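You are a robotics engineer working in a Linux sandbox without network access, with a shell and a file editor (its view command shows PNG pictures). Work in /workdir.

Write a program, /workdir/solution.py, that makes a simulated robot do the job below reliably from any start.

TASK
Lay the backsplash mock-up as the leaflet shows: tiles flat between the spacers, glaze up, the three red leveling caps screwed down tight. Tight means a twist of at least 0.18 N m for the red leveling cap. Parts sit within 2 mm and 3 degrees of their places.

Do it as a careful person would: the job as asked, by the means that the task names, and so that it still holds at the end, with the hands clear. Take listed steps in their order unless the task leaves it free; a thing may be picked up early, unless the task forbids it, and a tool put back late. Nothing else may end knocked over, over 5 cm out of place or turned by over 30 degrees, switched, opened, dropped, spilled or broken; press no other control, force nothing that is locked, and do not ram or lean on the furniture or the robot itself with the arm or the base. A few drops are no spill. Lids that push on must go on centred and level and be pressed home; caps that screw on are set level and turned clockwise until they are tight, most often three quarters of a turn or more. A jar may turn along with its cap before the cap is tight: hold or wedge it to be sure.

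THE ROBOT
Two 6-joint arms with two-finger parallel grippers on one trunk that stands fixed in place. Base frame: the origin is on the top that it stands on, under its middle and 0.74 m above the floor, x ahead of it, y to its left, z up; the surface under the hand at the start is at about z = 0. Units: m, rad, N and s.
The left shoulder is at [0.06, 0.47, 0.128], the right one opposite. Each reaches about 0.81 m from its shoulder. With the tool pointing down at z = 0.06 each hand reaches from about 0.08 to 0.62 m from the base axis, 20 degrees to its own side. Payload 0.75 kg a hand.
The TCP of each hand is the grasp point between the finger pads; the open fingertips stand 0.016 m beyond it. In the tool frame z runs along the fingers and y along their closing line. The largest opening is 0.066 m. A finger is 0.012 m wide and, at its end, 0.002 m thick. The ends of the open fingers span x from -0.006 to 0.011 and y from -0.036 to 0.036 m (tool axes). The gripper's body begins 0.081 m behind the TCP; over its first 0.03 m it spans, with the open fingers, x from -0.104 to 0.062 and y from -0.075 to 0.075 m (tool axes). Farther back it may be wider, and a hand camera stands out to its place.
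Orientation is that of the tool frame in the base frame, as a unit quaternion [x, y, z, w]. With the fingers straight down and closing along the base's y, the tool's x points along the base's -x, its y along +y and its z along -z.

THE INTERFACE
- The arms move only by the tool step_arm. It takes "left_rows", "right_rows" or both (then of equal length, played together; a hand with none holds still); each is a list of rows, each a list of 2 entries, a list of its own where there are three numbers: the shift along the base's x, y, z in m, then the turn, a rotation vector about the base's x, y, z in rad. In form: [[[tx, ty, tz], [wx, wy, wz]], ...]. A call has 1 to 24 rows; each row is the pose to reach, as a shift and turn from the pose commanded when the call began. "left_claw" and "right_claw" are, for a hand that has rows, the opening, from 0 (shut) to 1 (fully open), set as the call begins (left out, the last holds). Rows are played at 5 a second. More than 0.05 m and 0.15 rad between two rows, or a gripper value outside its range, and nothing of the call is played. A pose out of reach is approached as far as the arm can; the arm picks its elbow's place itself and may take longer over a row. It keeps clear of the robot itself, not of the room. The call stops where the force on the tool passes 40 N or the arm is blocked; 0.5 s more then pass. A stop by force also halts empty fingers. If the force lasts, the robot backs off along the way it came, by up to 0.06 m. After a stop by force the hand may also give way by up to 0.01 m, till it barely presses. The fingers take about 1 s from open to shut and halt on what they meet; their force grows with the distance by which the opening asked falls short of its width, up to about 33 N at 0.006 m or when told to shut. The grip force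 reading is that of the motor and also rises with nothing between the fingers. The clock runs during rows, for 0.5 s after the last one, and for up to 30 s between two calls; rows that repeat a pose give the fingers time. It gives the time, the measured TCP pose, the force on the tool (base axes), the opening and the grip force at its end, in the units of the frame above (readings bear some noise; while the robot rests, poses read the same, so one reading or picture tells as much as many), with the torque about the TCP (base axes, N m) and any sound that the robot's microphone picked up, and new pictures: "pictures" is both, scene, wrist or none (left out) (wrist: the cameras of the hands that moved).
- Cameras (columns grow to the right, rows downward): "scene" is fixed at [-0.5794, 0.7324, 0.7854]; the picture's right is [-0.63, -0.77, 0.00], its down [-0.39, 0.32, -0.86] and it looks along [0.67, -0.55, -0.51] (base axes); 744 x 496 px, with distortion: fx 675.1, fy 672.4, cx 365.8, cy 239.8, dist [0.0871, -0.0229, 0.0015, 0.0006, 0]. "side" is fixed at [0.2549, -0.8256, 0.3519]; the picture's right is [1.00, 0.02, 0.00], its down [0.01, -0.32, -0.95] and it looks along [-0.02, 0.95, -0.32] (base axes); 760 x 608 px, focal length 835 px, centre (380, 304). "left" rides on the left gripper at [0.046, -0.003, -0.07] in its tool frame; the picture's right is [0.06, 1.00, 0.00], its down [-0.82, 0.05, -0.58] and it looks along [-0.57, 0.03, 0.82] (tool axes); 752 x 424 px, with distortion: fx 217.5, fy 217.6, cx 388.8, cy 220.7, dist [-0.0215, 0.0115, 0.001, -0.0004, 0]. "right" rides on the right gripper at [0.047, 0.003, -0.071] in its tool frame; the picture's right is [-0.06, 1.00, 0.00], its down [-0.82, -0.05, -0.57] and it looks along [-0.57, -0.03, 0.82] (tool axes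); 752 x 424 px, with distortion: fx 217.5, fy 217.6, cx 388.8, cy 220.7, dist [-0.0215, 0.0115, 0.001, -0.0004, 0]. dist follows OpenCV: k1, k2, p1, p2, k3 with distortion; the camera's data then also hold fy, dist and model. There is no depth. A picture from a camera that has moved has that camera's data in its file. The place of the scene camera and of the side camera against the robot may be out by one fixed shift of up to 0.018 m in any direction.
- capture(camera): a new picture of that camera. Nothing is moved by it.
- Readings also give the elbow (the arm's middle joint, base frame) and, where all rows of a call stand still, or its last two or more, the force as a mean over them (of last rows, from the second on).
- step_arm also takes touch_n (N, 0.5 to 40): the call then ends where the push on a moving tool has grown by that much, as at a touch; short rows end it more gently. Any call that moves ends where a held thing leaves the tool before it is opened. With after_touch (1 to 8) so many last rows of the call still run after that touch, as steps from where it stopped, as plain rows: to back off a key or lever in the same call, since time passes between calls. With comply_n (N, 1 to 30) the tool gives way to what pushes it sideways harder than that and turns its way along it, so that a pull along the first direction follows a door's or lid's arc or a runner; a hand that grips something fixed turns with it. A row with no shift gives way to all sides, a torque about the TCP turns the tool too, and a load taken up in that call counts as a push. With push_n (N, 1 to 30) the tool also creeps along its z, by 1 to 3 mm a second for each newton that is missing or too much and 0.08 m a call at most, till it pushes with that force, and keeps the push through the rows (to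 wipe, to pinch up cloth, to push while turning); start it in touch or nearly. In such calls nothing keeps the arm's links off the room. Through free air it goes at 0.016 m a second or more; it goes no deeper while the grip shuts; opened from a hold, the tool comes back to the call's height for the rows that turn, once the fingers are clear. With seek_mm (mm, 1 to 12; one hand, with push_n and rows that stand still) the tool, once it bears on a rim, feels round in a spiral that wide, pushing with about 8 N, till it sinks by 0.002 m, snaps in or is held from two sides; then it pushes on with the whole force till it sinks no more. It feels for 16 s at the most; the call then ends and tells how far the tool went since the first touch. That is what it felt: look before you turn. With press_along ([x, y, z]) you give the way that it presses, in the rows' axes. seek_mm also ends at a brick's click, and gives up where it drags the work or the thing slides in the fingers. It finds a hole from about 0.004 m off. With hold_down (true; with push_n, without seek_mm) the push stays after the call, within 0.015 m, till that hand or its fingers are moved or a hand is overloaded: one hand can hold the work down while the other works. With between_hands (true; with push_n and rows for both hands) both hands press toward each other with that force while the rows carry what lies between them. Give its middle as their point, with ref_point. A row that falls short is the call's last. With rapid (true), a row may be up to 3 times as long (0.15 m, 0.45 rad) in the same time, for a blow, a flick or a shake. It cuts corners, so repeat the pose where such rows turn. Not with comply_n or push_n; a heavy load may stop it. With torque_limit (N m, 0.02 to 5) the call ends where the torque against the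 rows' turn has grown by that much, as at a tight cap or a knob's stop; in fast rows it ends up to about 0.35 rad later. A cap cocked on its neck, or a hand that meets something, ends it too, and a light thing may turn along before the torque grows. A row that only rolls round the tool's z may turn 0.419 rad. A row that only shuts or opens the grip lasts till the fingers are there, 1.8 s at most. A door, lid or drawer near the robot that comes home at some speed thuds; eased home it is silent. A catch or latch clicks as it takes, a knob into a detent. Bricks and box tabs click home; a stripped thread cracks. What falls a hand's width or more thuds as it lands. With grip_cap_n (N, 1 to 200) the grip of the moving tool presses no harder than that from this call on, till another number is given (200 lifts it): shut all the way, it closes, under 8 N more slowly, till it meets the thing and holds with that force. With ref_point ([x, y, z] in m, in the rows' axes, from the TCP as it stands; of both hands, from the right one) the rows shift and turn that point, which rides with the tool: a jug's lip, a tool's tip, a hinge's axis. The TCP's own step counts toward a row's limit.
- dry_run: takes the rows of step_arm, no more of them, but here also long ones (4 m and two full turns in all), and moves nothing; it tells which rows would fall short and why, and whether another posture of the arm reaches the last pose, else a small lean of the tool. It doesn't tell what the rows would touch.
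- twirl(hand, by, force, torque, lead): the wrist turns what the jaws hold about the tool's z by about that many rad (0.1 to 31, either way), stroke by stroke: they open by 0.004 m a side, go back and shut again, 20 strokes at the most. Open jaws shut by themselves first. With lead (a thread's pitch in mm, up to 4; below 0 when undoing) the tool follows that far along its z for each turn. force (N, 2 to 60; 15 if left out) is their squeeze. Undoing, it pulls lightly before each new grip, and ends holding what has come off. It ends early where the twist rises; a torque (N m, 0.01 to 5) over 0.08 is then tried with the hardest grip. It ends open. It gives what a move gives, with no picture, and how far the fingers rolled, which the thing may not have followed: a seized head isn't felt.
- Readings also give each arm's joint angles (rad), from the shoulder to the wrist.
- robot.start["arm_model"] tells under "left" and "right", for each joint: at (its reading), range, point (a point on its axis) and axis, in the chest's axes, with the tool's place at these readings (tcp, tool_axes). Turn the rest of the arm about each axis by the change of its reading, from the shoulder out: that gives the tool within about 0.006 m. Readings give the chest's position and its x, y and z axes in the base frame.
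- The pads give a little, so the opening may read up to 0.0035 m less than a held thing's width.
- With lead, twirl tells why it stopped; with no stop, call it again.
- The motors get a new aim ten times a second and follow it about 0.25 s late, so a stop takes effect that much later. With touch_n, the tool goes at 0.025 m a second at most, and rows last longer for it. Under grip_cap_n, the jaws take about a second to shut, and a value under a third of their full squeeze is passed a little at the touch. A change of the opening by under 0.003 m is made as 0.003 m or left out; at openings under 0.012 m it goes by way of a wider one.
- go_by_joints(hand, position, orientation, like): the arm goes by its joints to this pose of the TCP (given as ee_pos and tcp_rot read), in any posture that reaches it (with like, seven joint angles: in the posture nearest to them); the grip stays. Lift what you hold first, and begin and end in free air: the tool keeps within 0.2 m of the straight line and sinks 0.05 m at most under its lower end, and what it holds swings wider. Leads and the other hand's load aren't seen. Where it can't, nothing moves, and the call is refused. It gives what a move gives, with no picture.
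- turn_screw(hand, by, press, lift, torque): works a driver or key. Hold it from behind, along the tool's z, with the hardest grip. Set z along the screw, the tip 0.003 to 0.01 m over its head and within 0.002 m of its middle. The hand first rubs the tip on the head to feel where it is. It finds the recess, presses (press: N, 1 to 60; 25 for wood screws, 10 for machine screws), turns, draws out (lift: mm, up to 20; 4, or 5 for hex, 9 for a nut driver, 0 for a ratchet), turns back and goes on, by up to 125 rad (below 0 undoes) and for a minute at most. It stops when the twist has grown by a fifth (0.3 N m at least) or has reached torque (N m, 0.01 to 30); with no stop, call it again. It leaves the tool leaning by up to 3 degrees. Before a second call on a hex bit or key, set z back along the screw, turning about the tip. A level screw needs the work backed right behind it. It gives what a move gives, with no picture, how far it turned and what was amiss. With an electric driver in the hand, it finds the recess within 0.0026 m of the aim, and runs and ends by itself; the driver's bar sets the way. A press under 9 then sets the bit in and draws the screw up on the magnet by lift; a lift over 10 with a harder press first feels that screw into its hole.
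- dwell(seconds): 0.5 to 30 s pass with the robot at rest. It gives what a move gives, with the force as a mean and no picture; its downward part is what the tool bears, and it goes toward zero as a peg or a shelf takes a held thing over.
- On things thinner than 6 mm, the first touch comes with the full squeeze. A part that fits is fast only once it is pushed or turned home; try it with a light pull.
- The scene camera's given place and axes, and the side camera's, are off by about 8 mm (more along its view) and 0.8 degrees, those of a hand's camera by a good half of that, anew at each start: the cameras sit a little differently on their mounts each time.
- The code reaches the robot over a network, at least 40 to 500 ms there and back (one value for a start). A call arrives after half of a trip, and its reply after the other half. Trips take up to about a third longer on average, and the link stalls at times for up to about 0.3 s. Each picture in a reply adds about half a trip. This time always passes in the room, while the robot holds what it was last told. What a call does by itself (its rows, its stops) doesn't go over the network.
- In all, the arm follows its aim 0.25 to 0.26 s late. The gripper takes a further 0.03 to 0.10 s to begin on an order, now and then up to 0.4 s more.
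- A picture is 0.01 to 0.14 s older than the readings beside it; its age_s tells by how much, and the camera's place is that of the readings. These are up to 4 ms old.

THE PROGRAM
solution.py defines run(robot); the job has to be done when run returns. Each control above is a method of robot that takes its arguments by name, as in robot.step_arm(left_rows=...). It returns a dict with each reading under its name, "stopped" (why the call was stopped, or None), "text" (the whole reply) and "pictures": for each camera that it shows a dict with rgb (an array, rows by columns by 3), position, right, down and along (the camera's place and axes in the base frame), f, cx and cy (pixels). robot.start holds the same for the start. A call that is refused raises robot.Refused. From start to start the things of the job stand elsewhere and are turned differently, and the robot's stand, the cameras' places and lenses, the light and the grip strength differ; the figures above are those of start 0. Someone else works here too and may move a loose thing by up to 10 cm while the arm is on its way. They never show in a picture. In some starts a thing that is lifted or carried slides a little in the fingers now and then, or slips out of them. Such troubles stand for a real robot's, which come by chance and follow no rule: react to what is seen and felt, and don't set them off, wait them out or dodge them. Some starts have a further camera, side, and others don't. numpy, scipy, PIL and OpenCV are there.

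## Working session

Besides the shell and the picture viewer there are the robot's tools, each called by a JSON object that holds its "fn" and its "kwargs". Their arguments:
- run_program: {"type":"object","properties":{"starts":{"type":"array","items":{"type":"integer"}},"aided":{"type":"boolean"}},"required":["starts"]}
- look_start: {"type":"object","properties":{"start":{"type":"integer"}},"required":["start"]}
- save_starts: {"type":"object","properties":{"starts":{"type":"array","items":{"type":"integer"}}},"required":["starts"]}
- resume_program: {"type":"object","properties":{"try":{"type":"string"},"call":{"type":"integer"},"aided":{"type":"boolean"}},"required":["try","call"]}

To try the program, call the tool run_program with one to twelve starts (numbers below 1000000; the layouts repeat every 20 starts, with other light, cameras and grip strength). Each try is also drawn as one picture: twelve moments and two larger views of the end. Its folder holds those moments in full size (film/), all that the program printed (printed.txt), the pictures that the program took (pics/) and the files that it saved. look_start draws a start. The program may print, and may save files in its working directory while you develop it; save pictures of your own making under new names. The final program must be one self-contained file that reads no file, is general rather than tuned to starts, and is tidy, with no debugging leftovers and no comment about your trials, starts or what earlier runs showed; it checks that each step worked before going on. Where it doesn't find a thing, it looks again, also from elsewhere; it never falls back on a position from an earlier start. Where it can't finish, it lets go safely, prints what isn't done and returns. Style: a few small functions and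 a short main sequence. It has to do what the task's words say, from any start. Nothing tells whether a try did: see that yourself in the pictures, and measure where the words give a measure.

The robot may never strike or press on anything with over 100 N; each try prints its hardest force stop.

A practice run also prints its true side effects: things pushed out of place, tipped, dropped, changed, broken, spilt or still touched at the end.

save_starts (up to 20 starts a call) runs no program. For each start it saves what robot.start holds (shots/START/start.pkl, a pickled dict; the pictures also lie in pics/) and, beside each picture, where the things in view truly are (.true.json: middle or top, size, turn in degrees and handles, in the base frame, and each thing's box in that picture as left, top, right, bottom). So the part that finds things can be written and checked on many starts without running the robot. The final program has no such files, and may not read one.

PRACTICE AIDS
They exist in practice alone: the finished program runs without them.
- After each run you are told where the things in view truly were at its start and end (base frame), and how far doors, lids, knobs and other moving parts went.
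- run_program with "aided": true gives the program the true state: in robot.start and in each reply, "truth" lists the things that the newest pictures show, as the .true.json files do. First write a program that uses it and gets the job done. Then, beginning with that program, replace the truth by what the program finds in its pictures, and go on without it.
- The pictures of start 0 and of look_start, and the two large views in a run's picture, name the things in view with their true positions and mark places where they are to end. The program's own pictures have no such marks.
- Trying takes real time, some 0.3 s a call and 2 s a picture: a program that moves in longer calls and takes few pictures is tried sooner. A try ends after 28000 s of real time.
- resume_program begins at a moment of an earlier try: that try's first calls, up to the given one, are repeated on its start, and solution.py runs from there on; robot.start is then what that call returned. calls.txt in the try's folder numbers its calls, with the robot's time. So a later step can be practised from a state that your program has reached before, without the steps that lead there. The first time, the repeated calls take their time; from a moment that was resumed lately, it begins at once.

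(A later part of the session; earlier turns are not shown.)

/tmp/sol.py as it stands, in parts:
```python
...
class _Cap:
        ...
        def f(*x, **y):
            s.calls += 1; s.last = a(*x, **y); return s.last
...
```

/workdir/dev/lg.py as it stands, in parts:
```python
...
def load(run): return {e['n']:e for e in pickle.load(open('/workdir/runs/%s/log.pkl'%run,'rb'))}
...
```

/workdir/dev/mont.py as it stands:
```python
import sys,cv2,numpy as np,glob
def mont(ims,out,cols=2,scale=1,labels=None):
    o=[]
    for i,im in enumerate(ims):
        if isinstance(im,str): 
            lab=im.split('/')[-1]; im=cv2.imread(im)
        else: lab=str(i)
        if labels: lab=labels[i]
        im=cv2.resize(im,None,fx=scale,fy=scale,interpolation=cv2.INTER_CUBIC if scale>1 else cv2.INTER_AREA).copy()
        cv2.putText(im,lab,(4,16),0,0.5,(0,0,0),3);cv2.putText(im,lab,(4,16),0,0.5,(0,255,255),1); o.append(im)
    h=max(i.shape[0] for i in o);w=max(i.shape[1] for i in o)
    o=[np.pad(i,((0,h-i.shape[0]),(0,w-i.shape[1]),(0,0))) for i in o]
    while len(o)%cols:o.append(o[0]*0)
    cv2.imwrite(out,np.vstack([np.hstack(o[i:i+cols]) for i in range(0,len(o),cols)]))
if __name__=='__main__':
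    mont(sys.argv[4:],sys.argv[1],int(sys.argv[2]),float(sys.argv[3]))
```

{"fn": "run_program", "kwargs": {"starts": [136,137,138,139,140,141,142,143,144,145,146,147]}}

```text
start 136: the program ran to its end; ended at 1048 s after 655 calls; force stops 0; side effects: none; picture: runs/047_start136/film.png
truly, at the start (base frame, m): tile backer board middle [0.318, 0.018, 0.032], turned -2.0 degrees; white field tile middle [0.267, 0.373, 0.021], turned -99.0 degrees; white field tile middle [0.246, 0.243, 0.021], turned -99.0 degrees; white field tile middle [0.327, 0.23, 0.021], turned -99.0 degrees; white field tile middle [0.429, 0.347, 0.021], turned -99.0 degrees; green accent tile middle [0.348, 0.36, 0.021], turned -99.0 degrees; green half tile middle [0.39, -0.244, 0.021], turned -6.0 degrees; green half tile middle [0.361, -0.31, 0.021], turned -108.0 degrees; red leveling cap middle [0.333, -0.181, 0.026], turned 173.0 degrees; red leveling cap middle [0.293, -0.243, 0.026], turned -108.0 degrees; red leveling cap middle [0.272, -0.312, 0.026], turned -108.0 degrees; small tile carrier middle [0.336, -0.257, 0.008], turned -108.0 degrees; black accent tile middle [0.408, 0.217, 0.021], turned -99.0 degrees; wide tile carrier middle [0.337, 0.295, 0.008], turned -99.0 degrees; tile leaflet middle [0.606, 0.024, 0.133], turned -95.0 degrees; orange crew t-shirt middle [0.557, -0.417, 0.044], its own corners (two of the hem, then the upper outer ends) [[0.463, -0.425, 0.003], [0.567, -0.399, 0.002], [0.476, -0.546, 0.012], [0.488, -0.358, 0.001]], the middle of its top edge [0.667, -0.449, 0.005], 12% lying open
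truly, at the end (base frame, m): tile backer board middle [0.316, 0.014, 0.032], turned -2.0 degrees; white field tile middle [0.263, -0.029, 0.035], turned -2.0 degrees; white field tile middle [0.268, 0.072, 0.035], turned -3.0 degrees; white field tile middle [0.369, 0.068, 0.035], turned -2.0 degrees; white field tile middle [0.365, -0.034, 0.035], turned -3.0 degrees; green accent tile middle [0.317, 0.019, 0.035], turned -2.0 degrees; green half tile middle [0.393, 0.016, 0.035], turned 178.0 degrees; green half tile middle [0.24, 0.023, 0.035], turned -92.0 degrees; red leveling cap middle [0.317, 0.044, 0.056], turned -42.0 degrees; red leveling cap middle [0.366, -0.009, 0.056], turned 35.0 degrees; red leveling cap middle [0.264, -0.004, 0.056], turned 77.0 degrees; wide tile carrier middle [0.337, 0.295, 0.008], turned -99.0 degrees; small tile carrier middle [0.336, -0.257, 0.008], turned -108.0 degrees; black accent tile middle [0.408, 0.217, 0.021], turned -99.0 degrees; orange crew t-shirt middle [0.557, -0.417, 0.044], its own corners (two of the hem, then the upper outer ends) [[0.463, -0.425, 0.003], [0.567, -0.399, 0.002], [0.476, -0.546, 0.012], [0.488, -0.358, 0.001]], the middle of its top edge [0.667, -0.449, 0.005], 12% lying open; tile leaflet middle [0.606, 0.024, 0.133], turned -95.0 degrees

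start 137: the program ran to its end; ended at 1328 s after 661 calls; force stops 0; side effects: none; picture: runs/047_start137/film.png
truly, at the start (base frame, m): tile backer board middle [0.29, -0.046, 0.032], turned -19.0 degrees; white field tile middle [0.262, 0.317, 0.021], turned -87.0 degrees; white field tile middle [0.269, 0.185, 0.021], turned -87.0 degrees; white field tile middle [0.351, 0.189, 0.021], turned -87.0 degrees; white field tile middle [0.426, 0.325, 0.021], turned -87.0 degrees; green accent tile middle [0.344, 0.321, 0.021], turned -87.0 degrees; green half tile middle [0.39, -0.291, 0.021], turned -92.0 degrees; green half tile middle [0.379, -0.362, 0.021], turned -62.0 degrees; red leveling cap middle [0.306, -0.259, 0.026], turned -92.0 degrees; red leveling cap middle [0.289, -0.341, 0.026], turned 48.0 degrees; red leveling cap middle [0.301, -0.403, 0.026], turned -92.0 degrees; black accent tile middle [0.433, 0.194, 0.021], turned -87.0 degrees; wide tile carrier middle [0.347, 0.255, 0.008], turned -87.0 degrees; small tile carrier middle [0.348, -0.332, 0.008], turned -92.0 degrees; tile leaflet middle [0.612, -0.073, 0.133], turned -94.0 degrees; orange crew t-shirt middle [0.557, -0.468, 0.044], its own corners (two of the hem, then the upper outer ends) [[0.463, -0.475, 0.003], [0.567, -0.449, 0.002], [0.476, -0.596, 0.012], [0.488, -0.408, 0.001]], the middle of its top edge [0.667, -0.499, 0.005], 12% lying open
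truly, at the end (base frame, m): tile backer board middle [0.29, -0.047, 0.032], turned -19.0 degrees; white field tile middle [0.323, -0.107, 0.035], turned -19.0 degrees; white field tile middle [0.356, -0.011, 0.035], turned -19.0 degrees; white field tile middle [0.26, 0.023, 0.035], turned -18.0 degrees; white field tile middle [0.226, -0.074, 0.035], turned 161.0 degrees; green accent tile middle [0.291, -0.042, 0.035], turned 161.0 degrees; green half tile middle [0.364, -0.066, 0.035], turned -110.0 degrees; green half tile middle [0.219, -0.017, 0.035], turned -109.0 degrees; red leveling cap middle [0.3, -0.018, 0.056], turned 88.0 degrees; red leveling cap middle [0.332, -0.083, 0.056], turned -129.0 degrees; red leveling cap middle [0.235, -0.05, 0.056], turned 92.0 degrees; wide tile carrier middle [0.347, 0.255, 0.008], turned -87.0 degrees; small tile carrier middle [0.348, -0.332, 0.008], turned -92.0 degrees; black accent tile middle [0.433, 0.194, 0.021], turned -87.0 degrees; orange crew t-shirt middle [0.557, -0.468, 0.044], its own corners (two of the hem, then the upper outer ends) [[0.463, -0.475, 0.003], [0.567, -0.449, 0.002], [0.476, -0.596, 0.012], [0.488, -0.408, 0.001]], the middle of its top edge [0.667, -0.499, 0.005], 12% lying open; tile leaflet middle [0.612, -0.073, 0.133], turned -94.0 degrees

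start 138: the program ran to its end; ended at 1095 s after 703 calls; force stops 0; side effects: none; picture: runs/047_start138/film.png
truly, at the start (base frame, m): tile backer board middle [0.314, -0.016, 0.032], turned 179.0 degrees; white field tile middle [0.272, 0.378, 0.021], turned -96.0 degrees; white field tile middle [0.257, 0.247, 0.021], turned -96.0 degrees; white field tile middle [0.339, 0.238, 0.021], turned -96.0 degrees; white field tile middle [0.435, 0.36, 0.021], turned -96.0 degrees; green accent tile middle [0.354, 0.369, 0.021], turned -96.0 degrees; green half tile middle [0.393, -0.25, 0.021], turned -92.0 degrees; green half tile middle [0.39, -0.336, 0.021], turned -92.0 degrees; red leveling cap middle [0.301, -0.199, 0.026], turned -139.0 degrees; red leveling cap middle [0.313, -0.276, 0.026], turned 29.0 degrees; red leveling cap middle [0.303, -0.378, 0.026], turned -69.0 degrees; small tile carrier middle [0.352, -0.291, 0.008], turned -92.0 degrees; black accent tile middle [0.42, 0.229, 0.021], turned -96.0 degrees; wide tile carrier middle [0.346, 0.303, 0.008], turned -96.0 degrees; tile leaflet middle [0.597, 0.006, 0.133], turned -92.0 degrees; orange crew t-shirt middle [0.557, -0.418, 0.044], its own corners (two of the hem, then the upper outer ends) [[0.463, -0.425, 0.003], [0.567, -0.399, 0.002], [0.476, -0.546, 0.012], [0.488, -0.358, 0.001]], the middle of its top edge [0.667, -0.449, 0.005], 12% lying open
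truly, at the end (base frame, m): tile backer board middle [0.312, -0.017, 0.032], turned -180.0 degrees; white field tile middle [0.261, 0.028, 0.035], turned 0.0 degrees; white field tile middle [0.261, -0.073, 0.035], turned 0.0 degrees; white field tile middle [0.363, -0.073, 0.035], turned 0.0 degrees; white field tile middle [0.362, 0.029, 0.035], turned 0.0 degrees; green accent tile middle [0.312, -0.022, 0.035], turned 0.0 degrees; green half tile middle [0.388, -0.022, 0.035], turned 90.0 degrees; green half tile middle [0.235, -0.023, 0.035], turned 90.0 degrees; red leveling cap middle [0.363, 0.004, 0.056], turned 44.0 degrees; red leveling cap middle [0.261, 0.003, 0.056], turned -152.0 degrees; red leveling cap middle [0.312, -0.048, 0.056], turned 102.0 degrees; wide tile carrier middle [0.346, 0.303, 0.008], turned -96.0 degrees; small tile carrier middle [0.352, -0.291, 0.008], turned -92.0 degrees; black accent tile middle [0.42, 0.229, 0.021], turned -96.0 degrees; orange crew t-shirt middle [0.557, -0.418, 0.044], its own corners (two of the hem, then the upper outer ends) [[0.463, -0.425, 0.003], [0.567, -0.399, 0.002], [0.476, -0.546, 0.012], [0.488, -0.358, 0.001]], the middle of its top edge [0.667, -0.449, 0.005], 12% lying open; tile leaflet middle [0.597, 0.006, 0.133], turned -92.0 degrees

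start 139: the program ran to its end; ended at 1249 s after 706 calls; force stops 0; side effects: none; picture: runs/047_start139/film.png
truly, at the start (base frame, m): tile backer board middle [0.32, -0.043, 0.032], turned -85.0 degrees; white field tile middle [0.263, 0.319, 0.021], turned -90.0 degrees; white field tile middle [0.263, 0.187, 0.021], turned -90.0 degrees; white field tile middle [0.345, 0.187, 0.021], turned -90.0 degrees; white field tile middle [0.427, 0.319, 0.021], turned -90.0 degrees; green accent tile middle [0.345, 0.319, 0.021], turned -90.0 degrees; green half tile middle [0.385, -0.289, 0.021], turned -89.0 degrees; green half tile middle [0.387, -0.375, 0.021], turned -89.0 degrees; red leveling cap middle [0.316, -0.247, 0.026], turned -123.0 degrees; red leveling cap middle [0.301, -0.334, 0.026], turned -89.0 degrees; red leveling cap middle [0.308, -0.425, 0.026], turned 7.0 degrees; black accent tile middle [0.427, 0.187, 0.021], turned -90.0 degrees; small tile carrier middle [0.346, -0.333, 0.008], turned -89.0 degrees; wide tile carrier middle [0.345, 0.253, 0.008], turned -90.0 degrees; tile leaflet middle [0.607, -0.005, 0.133], turned -94.0 degrees; orange crew t-shirt middle [0.557, -0.467, 0.044], its own corners (two of the hem, then the upper outer ends) [[0.463, -0.475, 0.003], [0.567, -0.449, 0.002], [0.476, -0.596, 0.012], [0.488, -0.408, 0.001]], the middle of its top edge [0.667, -0.499, 0.005], 12% lying open
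truly, at the end (base frame, m): tile backer board middle [0.316, -0.046, 0.032], turned -85.0 degrees; white field tile middle [0.266, 0.001, 0.035], turned -85.0 degrees; white field tile middle [0.368, 0.01, 0.035], turned -85.0 degrees; white field tile middle [0.377, -0.091, 0.035], turned -85.0 degrees; white field tile middle [0.275, -0.1, 0.035], turned 95.0 degrees; green accent tile middle [0.321, -0.045, 0.035], turned -85.0 degrees; green half tile middle [0.315, 0.031, 0.035], turned -175.0 degrees; green half tile middle [0.329, -0.122, 0.035], turned -175.0 degrees; red leveling cap middle [0.291, 0.003, 0.056], turned 58.0 degrees; red leveling cap middle [0.347, -0.043, 0.056], turned 79.0 degrees; red leveling cap middle [0.301, -0.098, 0.056], turned -160.0 degrees; wide tile carrier middle [0.345, 0.253, 0.008], turned -90.0 degrees; small tile carrier middle [0.346, -0.333, 0.008], turned -89.0 degrees; black accent tile middle [0.427, 0.187, 0.021], turned -90.0 degrees; orange crew t-shirt middle [0.557, -0.467, 0.044], its own corners (two of the hem, then the upper outer ends) [[0.463, -0.475, 0.003], [0.567, -0.449, 0.002], [0.476, -0.596, 0.012], [0.488, -0.408, 0.001]], the middle of its top edge [0.667, -0.499, 0.005], 12% lying open

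start 140: the program ran to its end; ended at 1287 s after 704 calls; force stops 0; side effects: none; picture: runs/047_start140/film.png
truly, at the start (base frame, m): tile backer board middle [0.29, 0.007, 0.032], turned -94.0 degrees; white field tile middle [0.226, 0.373, 0.021], turned -92.0 degrees; white field tile middle [0.222, 0.241, 0.021], turned -92.0 degrees; white field tile middle [0.303, 0.238, 0.021], turned -92.0 degrees; white field tile middle [0.39, 0.367, 0.021], turned -92.0 degrees; green accent tile middle [0.308, 0.37, 0.021], turned -92.0 degrees; green half tile middle [0.337, -0.251, 0.021], turned 140.0 degrees; green half tile middle [0.341, -0.326, 0.021], turned -96.0 degrees; red leveling cap middle [0.269, -0.203, 0.026], turned -96.0 degrees; red leveling cap middle [0.261, -0.274, 0.026], turned -96.0 degrees; red leveling cap middle [0.253, -0.346, 0.026], turned -96.0 degrees; black accent tile middle [0.385, 0.235, 0.021], turned -92.0 degrees; small tile carrier middle [0.306, -0.279, 0.008], turned -96.0 degrees; tile leaflet middle [0.56, -0.038, 0.133], turned -86.0 degrees; wide tile carrier middle [0.306, 0.304, 0.008], turned -92.0 degrees; orange crew t-shirt middle [0.507, -0.418, 0.044], its own corners (two of the hem, then the upper outer ends) [[0.413, -0.425, 0.003], [0.517, -0.399, 0.002], [0.426, -0.546, 0.012], [0.438, -0.358, 0.001]], the middle of its top edge [0.617, -0.449, 0.005], 12% lying open
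truly, at the end (base frame, m): tile backer board middle [0.288, 0.001, 0.032], turned -95.0 degrees; white field tile middle [0.247, 0.056, 0.035], turned -95.0 degrees; white field tile middle [0.349, 0.047, 0.035], turned -95.0 degrees; white field tile middle [0.339, -0.054, 0.035], turned -95.0 degrees; white field tile middle [0.238, -0.045, 0.035], turned -95.0 degrees; green accent tile middle [0.294, 0.0, 0.035], turned -95.0 degrees; green half tile middle [0.3, 0.077, 0.035], turned 85.0 degrees; green half tile middle [0.287, -0.075, 0.035], turned -95.0 degrees; red leveling cap middle [0.272, 0.054, 0.056], turned 45.0 degrees; red leveling cap middle [0.319, -0.001, 0.056], turned 51.0 degrees; red leveling cap middle [0.264, -0.048, 0.056], turned 89.0 degrees; wide tile carrier middle [0.305, 0.304, 0.008], turned -92.0 degrees; black accent tile middle [0.385, 0.235, 0.021], turned -92.0 degrees; small tile carrier middle [0.306, -0.279, 0.008], turned -96.0 degrees; orange crew t-shirt middle [0.507, -0.418, 0.044], its own corners (two of the hem, then the upper outer ends) [[0.413, -0.425, 0.003], [0.517, -0.399, 0.002], [0.426, -0.546, 0.012], [0.438, -0.358, 0.001]], the middle of its top edge [0.617, -0.449, 0.005], 12% lying open; tile leaflet middle [0.56, -0.038, 0.133], turned -86.0 degrees

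start 141: the program ran to its end; ended at 1433 s after 698 calls; force stops 0; side effects: none; picture: runs/047_start141/film.png
truly, at the start (base frame, m): tile backer board middle [0.329, 0.011, 0.032], turned -93.0 degrees; white field tile middle [0.268, 0.366, 0.021], turned -90.0 degrees; white field tile middle [0.268, 0.234, 0.021], turned -90.0 degrees; white field tile middle [0.35, 0.234, 0.021], turned -90.0 degrees; white field tile middle [0.432, 0.366, 0.021], turned -90.0 degrees; green accent tile middle [0.35, 0.366, 0.021], turned -90.0 degrees; green half tile middle [0.374, -0.253, 0.021], turned -97.0 degrees; green half tile middle [0.364, -0.339, 0.021], turned -97.0 degrees; red leveling cap middle [0.293, -0.215, 0.026], turned -97.0 degrees; red leveling cap middle [0.284, -0.286, 0.026], turned -97.0 degrees; red leveling cap middle [0.276, -0.357, 0.026], turned -97.0 degrees; black accent tile middle [0.432, 0.234, 0.021], turned -90.0 degrees; tile leaflet middle [0.583, 0.024, 0.133], turned -90.0 degrees; small tile carrier middle [0.329, -0.291, 0.008], turned -97.0 degrees; wide tile carrier middle [0.35, 0.3, 0.008], turned -90.0 degrees; orange crew t-shirt middle [0.557, -0.418, 0.044], its own corners (two of the hem, then the upper outer ends) [[0.463, -0.425, 0.003], [0.567, -0.399, 0.002], [0.476, -0.546, 0.012], [0.488, -0.358, 0.001]], the middle of its top edge [0.667, -0.449, 0.005], 12% lying open
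truly, at the end (base frame, m): tile backer board middle [0.327, 0.011, 0.032], turned -93.0 degrees; white field tile middle [0.284, 0.064, 0.035], turned -93.0 degrees; white field tile middle [0.386, 0.059, 0.035], turned -93.0 degrees; white field tile middle [0.381, -0.043, 0.035], turned -93.0 degrees; white field tile middle [0.279, -0.038, 0.035], turned -93.0 degrees; green accent tile middle [0.333, 0.011, 0.035], turned -93.0 degrees; green half tile middle [0.336, 0.087, 0.035], turned 178.0 degrees; green half tile middle [0.329, -0.066, 0.035], turned 177.0 degrees; red leveling cap middle [0.358, 0.009, 0.056], turned -6.0 degrees; red leveling cap middle [0.309, 0.063, 0.056], turned 111.0 degrees; red leveling cap middle [0.305, -0.039, 0.056], turned 73.0 degrees; wide tile carrier middle [0.35, 0.3, 0.008], turned -90.0 degrees; small tile carrier middle [0.329, -0.291, 0.008], turned -97.0 degrees; black accent tile middle [0.432, 0.234, 0.021], turned -90.0 degrees; orange crew t-shirt middle [0.557, -0.418, 0.044], its own corners (two of the hem, then the upper outer ends) [[0.463, -0.425, 0.003], [0.567, -0.399, 0.002], [0.476, -0.546, 0.012], [0.488, -0.358, 0.001]], the middle of its top edge [0.667, -0.449, 0.005], 12% lying open; tile leaflet middle [0.583, 0.024, 0.133], turned -90.0 degrees

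start 142: the program ran to its end; ended at 1274 s after 752 calls; force stops 0; side effects: none; picture: runs/047_start142/film.png
truly, at the start (base frame, m): tile backer board middle [0.317, -0.005, 0.032], turned 176.0 degrees; white field tile middle [0.277, 0.362, 0.021], turned -91.0 degrees; white field tile middle [0.275, 0.23, 0.021], turned -91.0 degrees; white field tile middle [0.357, 0.229, 0.021], turned -91.0 degrees; white field tile middle [0.441, 0.361, 0.021], turned -91.0 degrees; green accent tile middle [0.359, 0.361, 0.021], turned -91.0 degrees; green half tile middle [0.376, -0.229, 0.021], turned -86.0 degrees; green half tile middle [0.382, -0.315, 0.021], turned -86.0 degrees; red leveling cap middle [0.289, -0.206, 0.026], turned -86.0 degrees; red leveling cap middle [0.294, -0.278, 0.026], turned -86.0 degrees; red leveling cap middle [0.28, -0.364, 0.026], turned 78.0 degrees; small tile carrier middle [0.339, -0.275, 0.008], turned -86.0 degrees; black accent tile middle [0.439, 0.229, 0.021], turned -91.0 degrees; tile leaflet middle [0.609, 0.056, 0.133], turned -88.0 degrees; wide tile carrier middle [0.358, 0.295, 0.008], turned -91.0 degrees; orange crew t-shirt middle [0.557, -0.418, 0.044], its own corners (two of the hem, then the upper outer ends) [[0.463, -0.425, 0.003], [0.567, -0.399, 0.002], [0.476, -0.546, 0.012], [0.488, -0.358, 0.001]], the middle of its top edge [0.667, -0.449, 0.005], 12% lying open
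truly, at the end (base frame, m): tile backer board middle [0.315, -0.007, 0.032], turned 176.0 degrees; white field tile middle [0.268, 0.042, 0.035], turned -4.0 degrees; white field tile middle [0.363, -0.066, 0.035], turned -4.0 degrees; white field tile middle [0.261, -0.059, 0.035], turned -4.0 degrees; white field tile middle [0.369, 0.036, 0.035], turned -4.0 degrees; green accent tile middle [0.315, -0.012, 0.035], turned -4.0 degrees; green half tile middle [0.239, -0.007, 0.035], turned -4.0 degrees; green half tile middle [0.391, -0.018, 0.035], turned 86.0 degrees; red leveling cap middle [0.368, 0.01, 0.056], turned 88.0 degrees; red leveling cap middle [0.266, 0.017, 0.056], turned 96.0 degrees; red leveling cap middle [0.313, -0.037, 0.056], turned -101.0 degrees; wide tile carrier middle [0.358, 0.295, 0.008], turned -91.0 degrees; small tile carrier middle [0.339, -0.275, 0.008], turned -86.0 degrees; black accent tile middle [0.439, 0.228, 0.021], turned -91.0 degrees; orange crew t-shirt middle [0.557, -0.418, 0.044], its own corners (two of the hem, then the upper outer ends) [[0.463, -0.425, 0.003], [0.567, -0.399, 0.002], [0.476, -0.546, 0.012], [0.488, -0.358, 0.001]], the middle of its top edge [0.667, -0.449, 0.005], 12% lying open; tile leaflet middle [0.609, 0.056, 0.133], turned -88.0 degrees

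start 143: the program ran to its end; ended at 1050 s after 640 calls; force stops 0; side effects: none; picture: runs/047_start143/film.png
truly, at the start (base frame, m): tile backer board middle [0.352, 0.003, 0.032], turned -83.0 degrees; white field tile middle [0.268, 0.366, 0.021], turned -90.0 degrees; white field tile middle [0.268, 0.234, 0.021], turned -90.0 degrees; white field tile middle [0.35, 0.234, 0.021], turned -90.0 degrees; white field tile middle [0.432, 0.366, 0.021], turned -90.0 degrees; green accent tile middle [0.35, 0.366, 0.021], turned -90.0 degrees; green half tile middle [0.349, -0.238, 0.021], turned 118.0 degrees; green half tile middle [0.385, -0.331, 0.021], turned -79.0 degrees; red leveling cap middle [0.278, -0.235, 0.026], turned -79.0 degrees; red leveling cap middle [0.293, -0.305, 0.026], turned -79.0 degrees; red leveling cap middle [0.324, -0.361, 0.026], turned -15.0 degrees; small tile carrier middle [0.337, -0.296, 0.008], turned -79.0 degrees; black accent tile middle [0.432, 0.234, 0.021], turned -90.0 degrees; tile leaflet middle [0.605, -0.019, 0.133], turned -91.0 degrees; wide tile carrier middle [0.35, 0.3, 0.008], turned -90.0 degrees; orange crew t-shirt middle [0.557, -0.418, 0.044], its own corners (two of the hem, then the upper outer ends) [[0.463, -0.425, 0.003], [0.567, -0.399, 0.002], [0.476, -0.546, 0.012], [0.488, -0.358, 0.001]], the middle of its top edge [0.667, -0.449, 0.005], 12% lying open
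truly, at the end (base frame, m): tile backer board middle [0.351, 0.002, 0.032], turned -83.0 degrees; white field tile middle [0.311, -0.054, 0.035], turned -84.0 degrees; white field tile middle [0.4, 0.06, 0.035], turned -83.0 degrees; white field tile middle [0.412, -0.042, 0.035], turned -83.0 degrees; white field tile middle [0.299, 0.047, 0.035], turned 97.0 degrees; green accent tile middle [0.356, 0.003, 0.035], turned -83.0 degrees; green half tile middle [0.347, 0.078, 0.035], turned 7.0 degrees; green half tile middle [0.365, -0.073, 0.035], turned 6.0 degrees; red leveling cap middle [0.324, 0.05, 0.056], turned 69.0 degrees; red leveling cap middle [0.381, 0.006, 0.056], turned 84.0 degrees; red leveling cap middle [0.336, -0.051, 0.056], turned 110.0 degrees; wide tile carrier middle [0.348, 0.3, 0.008], turned -90.0 degrees; small tile carrier middle [0.337, -0.296, 0.008], turned -79.0 degrees; black accent tile middle [0.431, 0.234, 0.021], turned -90.0 degrees; orange crew t-shirt middle [0.557, -0.418, 0.044], its own corners (two of the hem, then the upper outer ends) [[0.463, -0.425, 0.003], [0.567, -0.399, 0.002], [0.476, -0.546, 0.012], [0.488, -0.358, 0.001]], the middle of its top edge [0.667, -0.449, 0.005], 12% lying open; tile leaflet middle [0.605, -0.019, 0.133], turned -91.0 degrees

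start 144: the program ran to its end; ended at 1429 s after 681 calls; force stops 0; side effects: none; picture: runs/047_start144/film.png
truly, at the start (base frame, m): tile backer board middle [0.31, 0.003, 0.032], turned -89.0 degrees; white field tile middle [0.274, 0.369, 0.021], turned -88.0 degrees; white field tile middle [0.277, 0.237, 0.021], turned -88.0 degrees; white field tile middle [0.359, 0.239, 0.021], turned -88.0 degrees; white field tile middle [0.437, 0.373, 0.021], turned -88.0 degrees; green accent tile middle [0.355, 0.371, 0.021], turned -88.0 degrees; green half tile middle [0.4, -0.236, 0.021], turned -113.0 degrees; green half tile middle [0.38, -0.323, 0.021], turned -90.0 degrees; red leveling cap middle [0.277, -0.212, 0.026], turned -153.0 degrees; red leveling cap middle [0.302, -0.292, 0.026], turned -47.0 degrees; red leveling cap middle [0.295, -0.352, 0.026], turned -90.0 degrees; small tile carrier middle [0.34, -0.28, 0.008], turned -90.0 degrees; black accent tile middle [0.441, 0.241, 0.021], turned -88.0 degrees; tile leaflet middle [0.601, 0.049, 0.133], turned -91.0 degrees; wide tile carrier middle [0.357, 0.305, 0.008], turned -88.0 degrees; orange crew t-shirt middle [0.557, -0.418, 0.044], its own corners (two of the hem, then the upper outer ends) [[0.463, -0.425, 0.003], [0.567, -0.399, 0.002], [0.476, -0.546, 0.012], [0.488, -0.358, 0.001]], the middle of its top edge [0.667, -0.449, 0.005], 12% lying open
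truly, at the end (base frame, m): tile backer board middle [0.31, 0.001, 0.032], turned -90.0 degrees; white field tile middle [0.264, -0.051, 0.035], turned -90.0 degrees; white field tile middle [0.366, -0.049, 0.035], turned -90.0 degrees; white field tile middle [0.365, 0.052, 0.035], turned -89.0 degrees; white field tile middle [0.263, 0.051, 0.035], turned 91.0 degrees; green accent tile middle [0.315, 0.001, 0.035], turned -90.0 degrees; green half tile middle [0.314, 0.078, 0.035], turned 91.0 degrees; green half tile middle [0.316, -0.075, 0.035], turned -180.0 degrees; red leveling cap middle [0.289, 0.052, 0.056], turned -11.0 degrees; red leveling cap middle [0.29, -0.05, 0.056], turned 41.0 degrees; red leveling cap middle [0.34, 0.001, 0.056], turned 83.0 degrees; wide tile carrier middle [0.353, 0.305, 0.008], turned -87.0 degrees; small tile carrier middle [0.34, -0.28, 0.008], turned -90.0 degrees; black accent tile middle [0.438, 0.242, 0.021], turned -87.0 degrees; orange crew t-shirt middle [0.557, -0.418, 0.044], its own corners (two of the hem, then the upper outer ends) [[0.463, -0.425, 0.003], [0.567, -0.399, 0.002], [0.476, -0.546, 0.012], [0.488, -0.358, 0.001]], the middle of its top edge [0.667, -0.449, 0.005], 12% lying open; tile leaflet middle [0.601, 0.049, 0.133], turned -91.0 degrees

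start 145: the program ran to its end; ended at 1180 s after 614 calls; force stops 0; side effects: none; picture: runs/047_start145/film.png
truly, at the start (base frame, m): tile backer board middle [0.295, -0.005, 0.032], turned 169.0 degrees; white field tile middle [0.276, 0.366, 0.021], turned -90.0 degrees; white field tile middle [0.276, 0.234, 0.021], turned -90.0 degrees; white field tile middle [0.358, 0.234, 0.021], turned -90.0 degrees; white field tile middle [0.44, 0.367, 0.021], turned -90.0 degrees; green accent tile middle [0.358, 0.366, 0.021], turned -90.0 degrees; green half tile middle [0.352, -0.262, 0.021], turned -80.0 degrees; green half tile middle [0.376, -0.335, 0.021], turned -151.0 degrees; red leveling cap middle [0.263, -0.249, 0.026], turned -80.0 degrees; red leveling cap middle [0.286, -0.302, 0.026], turned 159.0 degrees; red leveling cap middle [0.289, -0.39, 0.026], turned -80.0 degrees; black accent tile middle [0.44, 0.235, 0.021], turned -90.0 degrees; small tile carrier middle [0.32, -0.312, 0.008], turned -80.0 degrees; wide tile carrier middle [0.358, 0.3, 0.008], turned -90.0 degrees; tile leaflet middle [0.601, 0.023, 0.133], turned -88.0 degrees; orange crew t-shirt middle [0.557, -0.418, 0.044], its own corners (two of the hem, then the upper outer ends) [[0.463, -0.425, 0.003], [0.567, -0.399, 0.002], [0.476, -0.546, 0.012], [0.488, -0.358, 0.001]], the middle of its top edge [0.667, -0.449, 0.005], 12% lying open
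truly, at the end (base frame, m): tile backer board middle [0.29, -0.012, 0.032], turned 169.0 degrees; white field tile middle [0.349, 0.024, 0.035], turned -11.0 degrees; white field tile middle [0.33, -0.076, 0.035], turned -11.0 degrees; white field tile middle [0.23, -0.057, 0.035], turned -11.0 degrees; white field tile middle [0.249, 0.043, 0.035], turned -11.0 degrees; green accent tile middle [0.289, -0.016, 0.035], turned -11.0 degrees; green half tile middle [0.364, -0.031, 0.035], turned -101.0 degrees; green half tile middle [0.214, -0.002, 0.035], turned 169.0 degrees; red leveling cap middle [0.344, -0.001, 0.056], turned 60.0 degrees; red leveling cap middle [0.244, 0.018, 0.056], turned -20.0 degrees; red leveling cap middle [0.284, -0.042, 0.056], turned 93.0 degrees; wide tile carrier middle [0.358, 0.3, 0.008], turned -90.0 degrees; small tile carrier middle [0.32, -0.312, 0.008], turned -80.0 degrees; black accent tile middle [0.44, 0.235, 0.021], turned -90.0 degrees; orange crew t-shirt middle [0.557, -0.418, 0.044], its own corners (two of the hem, then the upper outer ends) [[0.463, -0.425, 0.003], [0.567, -0.399, 0.002], [0.476, -0.546, 0.012], [0.488, -0.358, 0.001]], the middle of its top edge [0.667, -0.449, 0.005], 12% lying open; tile leaflet middle [0.601, 0.023, 0.133], turned -88.0 degrees

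start 146: the program ran to its end; ended at 1314 s after 707 calls; force stops 0; side effects: none; picture: runs/047_start146/film.png
truly, at the start (base frame, m): tile backer board middle [0.324, -0.01, 0.032], turned -91.0 degrees; white field tile middle [0.268, 0.366, 0.021], turned -90.0 degrees; white field tile middle [0.268, 0.234, 0.021], turned -90.0 degrees; white field tile middle [0.35, 0.234, 0.021], turned -90.0 degrees; white field tile middle [0.432, 0.366, 0.021], turned -90.0 degrees; green accent tile middle [0.35, 0.366, 0.021], turned -90.0 degrees; green half tile middle [0.368, -0.25, 0.021], turned -85.0 degrees; green half tile middle [0.376, -0.336, 0.021], turned -85.0 degrees; red leveling cap middle [0.288, -0.218, 0.026], turned -75.0 degrees; red leveling cap middle [0.287, -0.301, 0.026], turned -85.0 degrees; red leveling cap middle [0.283, -0.391, 0.026], turned -138.0 degrees; small tile carrier middle [0.332, -0.297, 0.008], turned -85.0 degrees; black accent tile middle [0.432, 0.234, 0.021], turned -90.0 degrees; wide tile carrier middle [0.35, 0.3, 0.008], turned -90.0 degrees; tile leaflet middle [0.593, 0.007, 0.133], turned -88.0 degrees; orange crew t-shirt middle [0.557, -0.418, 0.044], its own corners (two of the hem, then the upper outer ends) [[0.463, -0.425, 0.003], [0.567, -0.399, 0.002], [0.476, -0.546, 0.012], [0.488, -0.358, 0.001]], the middle of its top edge [0.667, -0.449, 0.005], 12% lying open
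truly, at the end (base frame, m): tile backer board middle [0.322, -0.011, 0.032], turned -92.0 degrees; white field tile middle [0.278, 0.041, 0.035], turned -92.0 degrees; white field tile middle [0.377, -0.063, 0.035], turned -91.0 degrees; white field tile middle [0.38, 0.039, 0.035], turned -92.0 degrees; white field tile middle [0.275, -0.06, 0.035], turned -92.0 degrees; green accent tile middle [0.327, -0.011, 0.035], turned -92.0 degrees; green half tile middle [0.33, 0.065, 0.035], turned 178.0 degrees; green half tile middle [0.325, -0.088, 0.035], turned 178.0 degrees; red leveling cap middle [0.303, 0.041, 0.056], turned 101.0 degrees; red leveling cap middle [0.3, -0.061, 0.056], turned 87.0 degrees; red leveling cap middle [0.353, -0.012, 0.056], turned 39.0 degrees; wide tile carrier middle [0.35, 0.3, 0.008], turned -90.0 degrees; small tile carrier middle [0.332, -0.297, 0.008], turned -85.0 degrees; black accent tile middle [0.432, 0.234, 0.021], turned -90.0 degrees; orange crew t-shirt middle [0.557, -0.418, 0.044], its own corners (two of the hem, then the upper outer ends) [[0.463, -0.425, 0.003], [0.567, -0.399, 0.002], [0.476, -0.546, 0.012], [0.488, -0.358, 0.001]], the middle of its top edge [0.667, -0.449, 0.005], 12% lying open; tile leaflet middle [0.593, 0.007, 0.133], turned -88.0 degrees

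start 147: the program ran to its end; ended at 1065 s after 598 calls; force stops 0; side effects: none; picture: runs/047_start147/film.png
truly, at the start (base frame, m): tile backer board middle [0.298, -0.008, 0.032], turned 173.0 degrees; white field tile middle [0.271, 0.366, 0.021], turned -93.0 degrees; white field tile middle [0.264, 0.234, 0.021], turned -93.0 degrees; white field tile middle [0.346, 0.23, 0.021], turned -93.0 degrees; white field tile middle [0.435, 0.357, 0.021], turned -93.0 degrees; green accent tile middle [0.353, 0.362, 0.021], turned -93.0 degrees; green half tile middle [0.384, -0.225, 0.021], turned -81.0 degrees; green half tile middle [0.397, -0.31, 0.021], turned -81.0 degrees; red leveling cap middle [0.296, -0.21, 0.026], turned -81.0 degrees; red leveling cap middle [0.317, -0.265, 0.026], turned 4.0 degrees; red leveling cap middle [0.318, -0.352, 0.026], turned -81.0 degrees; black accent tile middle [0.428, 0.226, 0.021], turned -93.0 degrees; small tile carrier middle [0.351, -0.274, 0.008], turned -81.0 degrees; wide tile carrier middle [0.349, 0.296, 0.008], turned -93.0 degrees; tile leaflet middle [0.596, -0.025, 0.133], turned -88.0 degrees; orange crew t-shirt middle [0.557, -0.418, 0.044], its own corners (two of the hem, then the upper outer ends) [[0.463, -0.425, 0.003], [0.567, -0.399, 0.002], [0.476, -0.546, 0.012], [0.488, -0.358, 0.001]], the middle of its top edge [0.667, -0.449, 0.005], 12% lying open
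truly, at the end (base frame, m): tile backer board middle [0.295, -0.016, 0.032], turned 172.0 degrees; white field tile middle [0.251, 0.037, 0.035], turned -8.0 degrees; white field tile middle [0.237, -0.064, 0.035], turned -8.0 degrees; white field tile middle [0.338, -0.078, 0.035], turned -8.0 degrees; white field tile middle [0.352, 0.023, 0.035], turned -8.0 degrees; green accent tile middle [0.294, -0.021, 0.035], turned -8.0 degrees; green half tile middle [0.37, -0.032, 0.035], turned -98.0 degrees; green half tile middle [0.219, -0.011, 0.035], turned -98.0 degrees; red leveling cap middle [0.349, -0.003, 0.056], turned 40.0 degrees; red leveling cap middle [0.247, 0.011, 0.056], turned -180.0 degrees; red leveling cap middle [0.291, -0.046, 0.056], turned 90.0 degrees; wide tile carrier middle [0.349, 0.296, 0.008], turned -93.0 degrees; small tile carrier middle [0.351, -0.274, 0.008], turned -81.0 degrees; black accent tile middle [0.428, 0.226, 0.021], turned -93.0 degrees; orange crew t-shirt middle [0.557, -0.418, 0.044], its own corners (two of the hem, then the upper outer ends) [[0.463, -0.425, 0.003], [0.567, -0.399, 0.002], [0.476, -0.546, 0.012], [0.488, -0.358, 0.001]], the middle of its top edge [0.667, -0.449, 0.005], 12% lying open; tile leaflet middle [0.596, -0.025, 0.133], turned -88.0 degrees
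```

```bash
cd /workdir && cat > dev/check047.py <<'E'
import numpy as np
# board (x,y,yaw), 4 white, accent, 2 halves (x,y,yaw), 3 caps (x,y): true end values in mm / degrees
R={136:"316 14 -2|263 -29 -2|268 72 -3|369 68 -2|365 -34 -3|317 19 -2|393 16 178|240 23 -92|317 44|366 -9|264 -4",
137:"290 -47 -19|323 -107 -19|356 -11 -19|260 23 -18|226 -74 161|291 -42 161|364 -66 -110|219 -17 -109|300 -18|332 -83|235 -50",
138:"312 -17 -180|261 28 0|261 -73 0|363 -73 0|362 29 0|312 -22 0|388 -22 90|235 -23 90|363 4|261 3|312 -48",
139:"316 -46 -85|266 1 -85|368 10 -85|377 -91 -85|275 -100 95|321 -45 -85|315 31 -175|329 -122 -175|291 3|347 -43|301 -98",
140:"288 1 -95|247 56 -95|349 47 -95|339 -54 -95|238 -45 -95|294 0 -95|300 77 85|287 -75 -95|272 54|319 -1|264 -48",
141:"327 11 -93|284 64 -93|386 59 -93|381 -43 -93|279 -38 -93|333 11 -93|336 87 178|329 -66 177|358 9|309 63|305 -39",
142:"315 -7 176|268 42 -4|363 -66 -4|261 -59 -4|369 36 -4|315 -12 -4|239 -7 -4|391 -18 86|368 10|266 17|313 -37",
143:"351 2 -83|311 -54 -84|400 60 -83|412 -42 -83|299 47 97|356 3 -83|347 78 7|365 -73 6|324 50|381 6|336 -51",
144:"310 1 -90|264 -51 -90|366 -49 -90|365 52 -89|263 51 91|315 1 -90|314 78 91|316 -75 -180|289 52|290 -50|340 1",
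145:"290 -12 169|349 24 -11|330 -76 -11|230 -57 -11|249 43 -11|289 -16 -11|364 -31 -101|214 -2 169|344 -1|244 18|284 -42",
146:"322 -11 -92|278 41 -92|377 -63 -91|380 39 -92|275 -60 -92|327 -11 -92|330 65 178|325 -88 178|303 41|300 -61|353 -12",
147:"295 -16 172|251 37 -8|237 -64 -8|338 -78 -8|352 23 -8|294 -21 -8|370 -32 -98|219 -11 -98|349 -3|247 11|291 -46"}
S=[[complex(x,y) for x in(-51,51) for y in(-51,51)]]*4+[[0]]+[[-76.5,76.5]]*2+[[25.5j,-51-25.5j,51-25.5j]]*3
for n,t in R.items():
    b,*P=[list(map(float,p.split())) for p in t.split('|')]
    q=[(complex(*p[:2])-complex(*b[:2]))*np.exp(-1j*np.radians(b[2]))-4.75j for p in P]
    near=[min(s,key=lambda z:abs(z-v)) for v,s in zip(q,S)]
    print(n,'slots',len(set(near)),'worst mm %.1f'%max(abs(a-c) for a,c in zip(q,near)),'worst deg',max(abs((p[2]-b[2]+45)%90-45) for p in P[:7]))
E
python dev/check047.py; cmp solution.py runs/047_start147/solution.py && echo same file; cat runs/047_*/printed.txt | wc -c; cut -d' ' -f4- runs/047_*/calls.txt | cut -c1-90 | sort | uniq -c | sort -rn | head -12; ls runs/047_start147/film | tail -4; ls runs/047_start147/pics | head -4
```

```text
136 slots 10 worst mm 1.6 worst deg 1.0
137 slots 10 worst mm 1.4 worst deg 1.0
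138 slots 10 worst mm 1.3 worst deg 0.0
139 slots 10 worst mm 1.6 worst deg 0.0
140 slots 10 worst mm 1.4 worst deg 0.0
141 slots 10 worst mm 1.4 worst deg 1.0
142 slots 10 worst mm 1.0 worst deg 0.0
143 slots 10 worst mm 0.8 worst deg 1.0
144 slots 10 worst mm 1.3 worst deg 1.0
145 slots 10 worst mm 0.7 worst deg 0.0
146 slots 10 worst mm 1.4 worst deg 1.0
147 slots 10 worst mm 1.0 worst deg 0.0
same file
0
   8067 step_arm
     52 go_by_joints
08_634s.png
09_743s.png
10_914s.png
11_1065s.png
000_left.json
000_left.png
000_right.json
000_right.png
```

```bash
cd /workdir && python - <<'E'
import glob,json,numpy as np
# a re-survey (right camera back at its first survey place) marks a step that was taken up again
for pre in ('046','047'):
  for r in sorted(glob.glob('runs/%s_*'%pre)):
    P=[(f.split('/')[-1][:3],np.array(json.load(open(f))['position'])) for f in sorted(glob.glob(r+'/pics/*_right.json'))]
    ref=P[3][1]
    print(r[5:],[n for n,p in P[4:] if np.linalg.norm(p-ref)<0.02],end=' | ')
  print()
E
python dev/mont.py /tmp/m.png 4 0.5 $(for r in runs/047_*; do ls $r/film/11_*; done); python -c "
from PIL import Image; print(Image.open('/tmp/m.png').size)"
```

```text
046_start124 [] | 046_start125 [] | 046_start126 [] | 046_start127 [] | 046_start128 [] | 046_start129 ['159', '205'] | 046_start130 [] | 046_start131 ['046'] | 046_start132 [] | 046_start133 [] | 046_start134 [] | 046_start135 ['186'] | 
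047_start136 [] | 047_start137 [] | 047_start138 [] | 047_start139 [] | 047_start140 ['283'] | 047_start141 [] | 047_start142 ['366', '402'] | 047_start143 [] | 047_start144 ['149'] | 047_start145 [] | 047_start146 [] | 047_start147 [] | 
(1280, 600)
```

View /tmp/m.png

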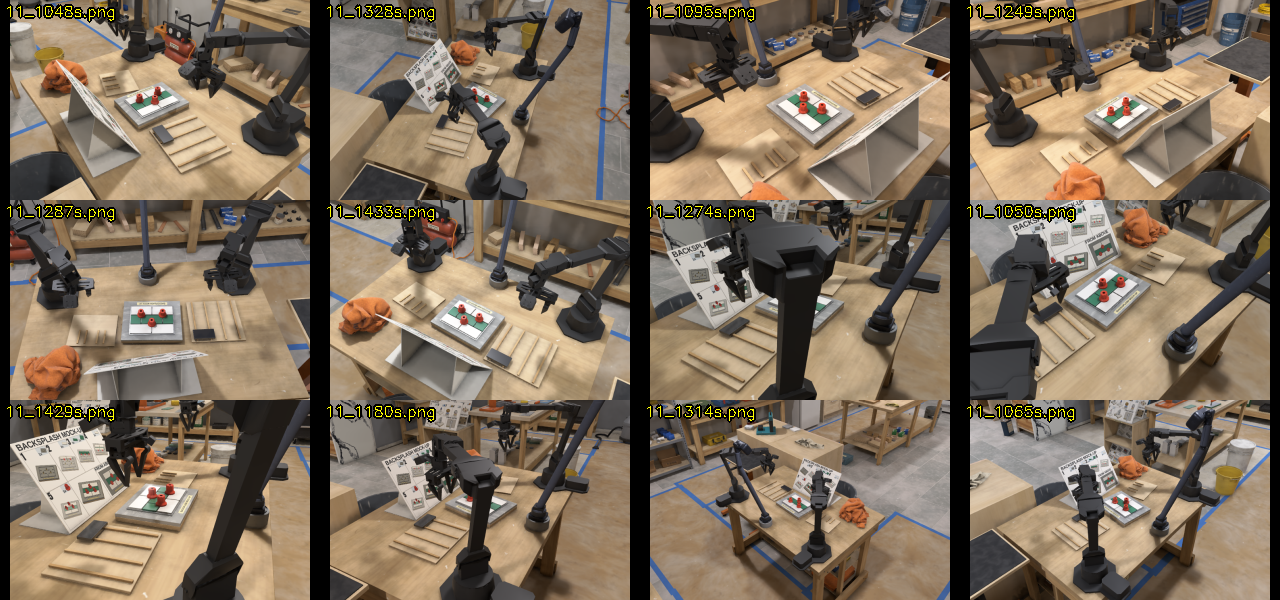

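```bash
cd /workdir && python - <<'E'
import glob,json,numpy as np
out=[]
for r,n in ((140,283),(142,366),(142,402),(144,149)):
    d='runs/047_start%d'%r
    F=sorted(f for f in glob.glob(d+'/pics/*.png'))
    b=[f for f in F if int(f.split('/')[-1][:3])<n][-2:]
    a=[f for f in F if int(f.split('/')[-1][:3])>n][3:4]
    out+=b+a
    print(r,[x.split('/')[-1] for x in b+a])
open('/tmp/l.txt','w').write(' '.join(out))
E
python dev/mont.py /tmp/m.png 3 0.62 $(cat /tmp/l.txt)
```

```text
140 ['261_left.png', '271_left.png', '292_left.png']
142 ['349_right.png', '354_right.png', '377_right.png']
142 ['385_right.png', '391_right.png', '412_right.png']
144 ['131_left.png', '137_left.png', '159_left.png']
```

View /tmp/m.png

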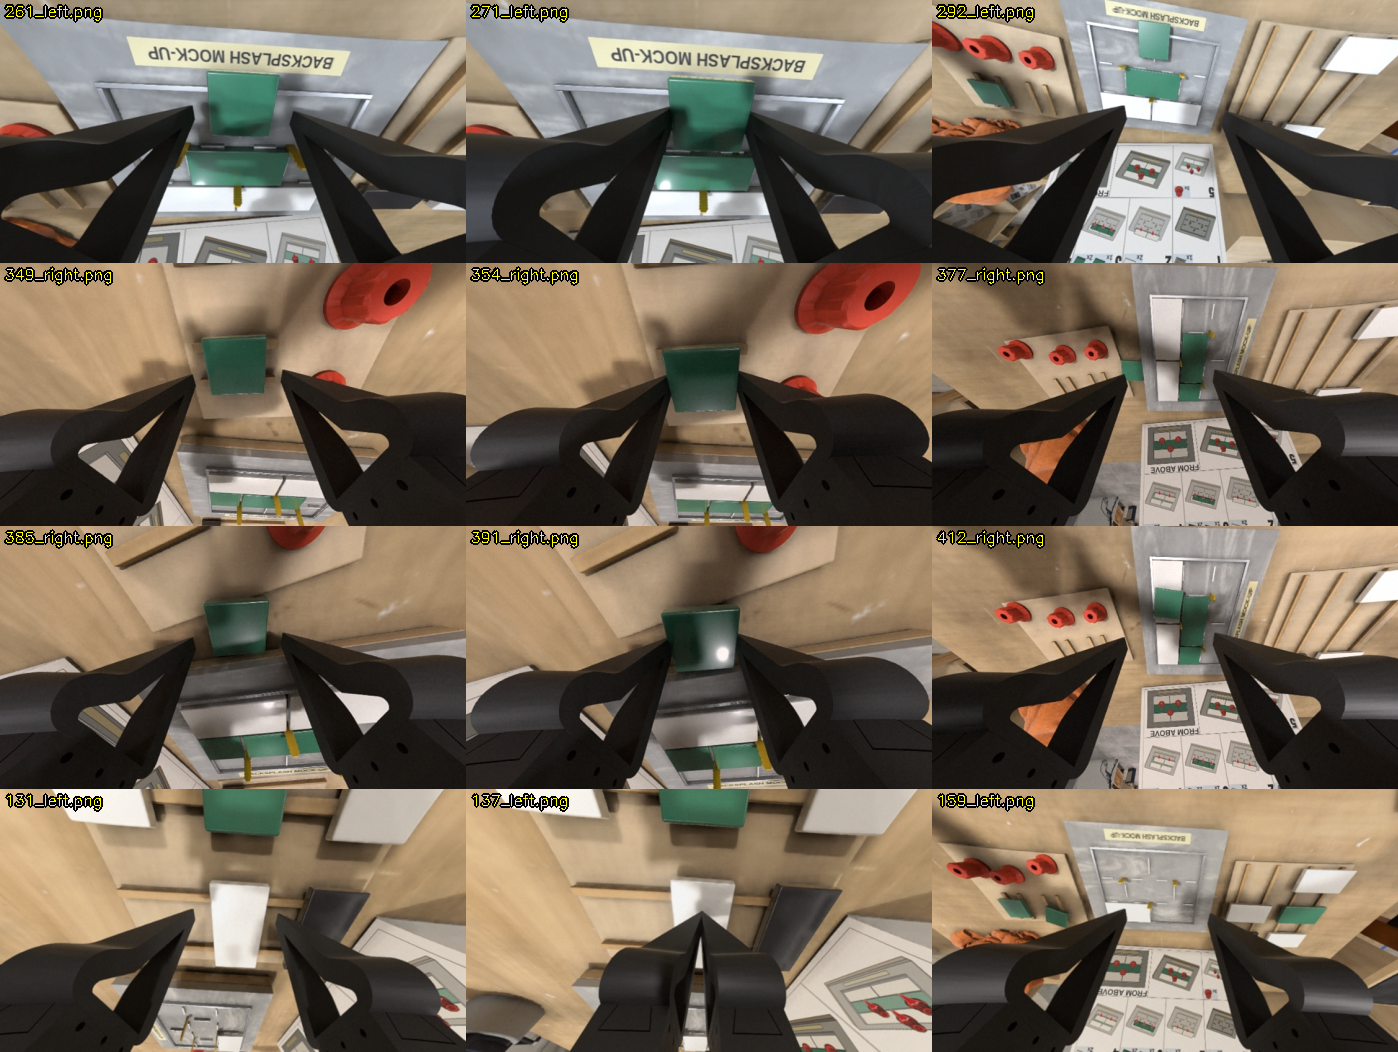

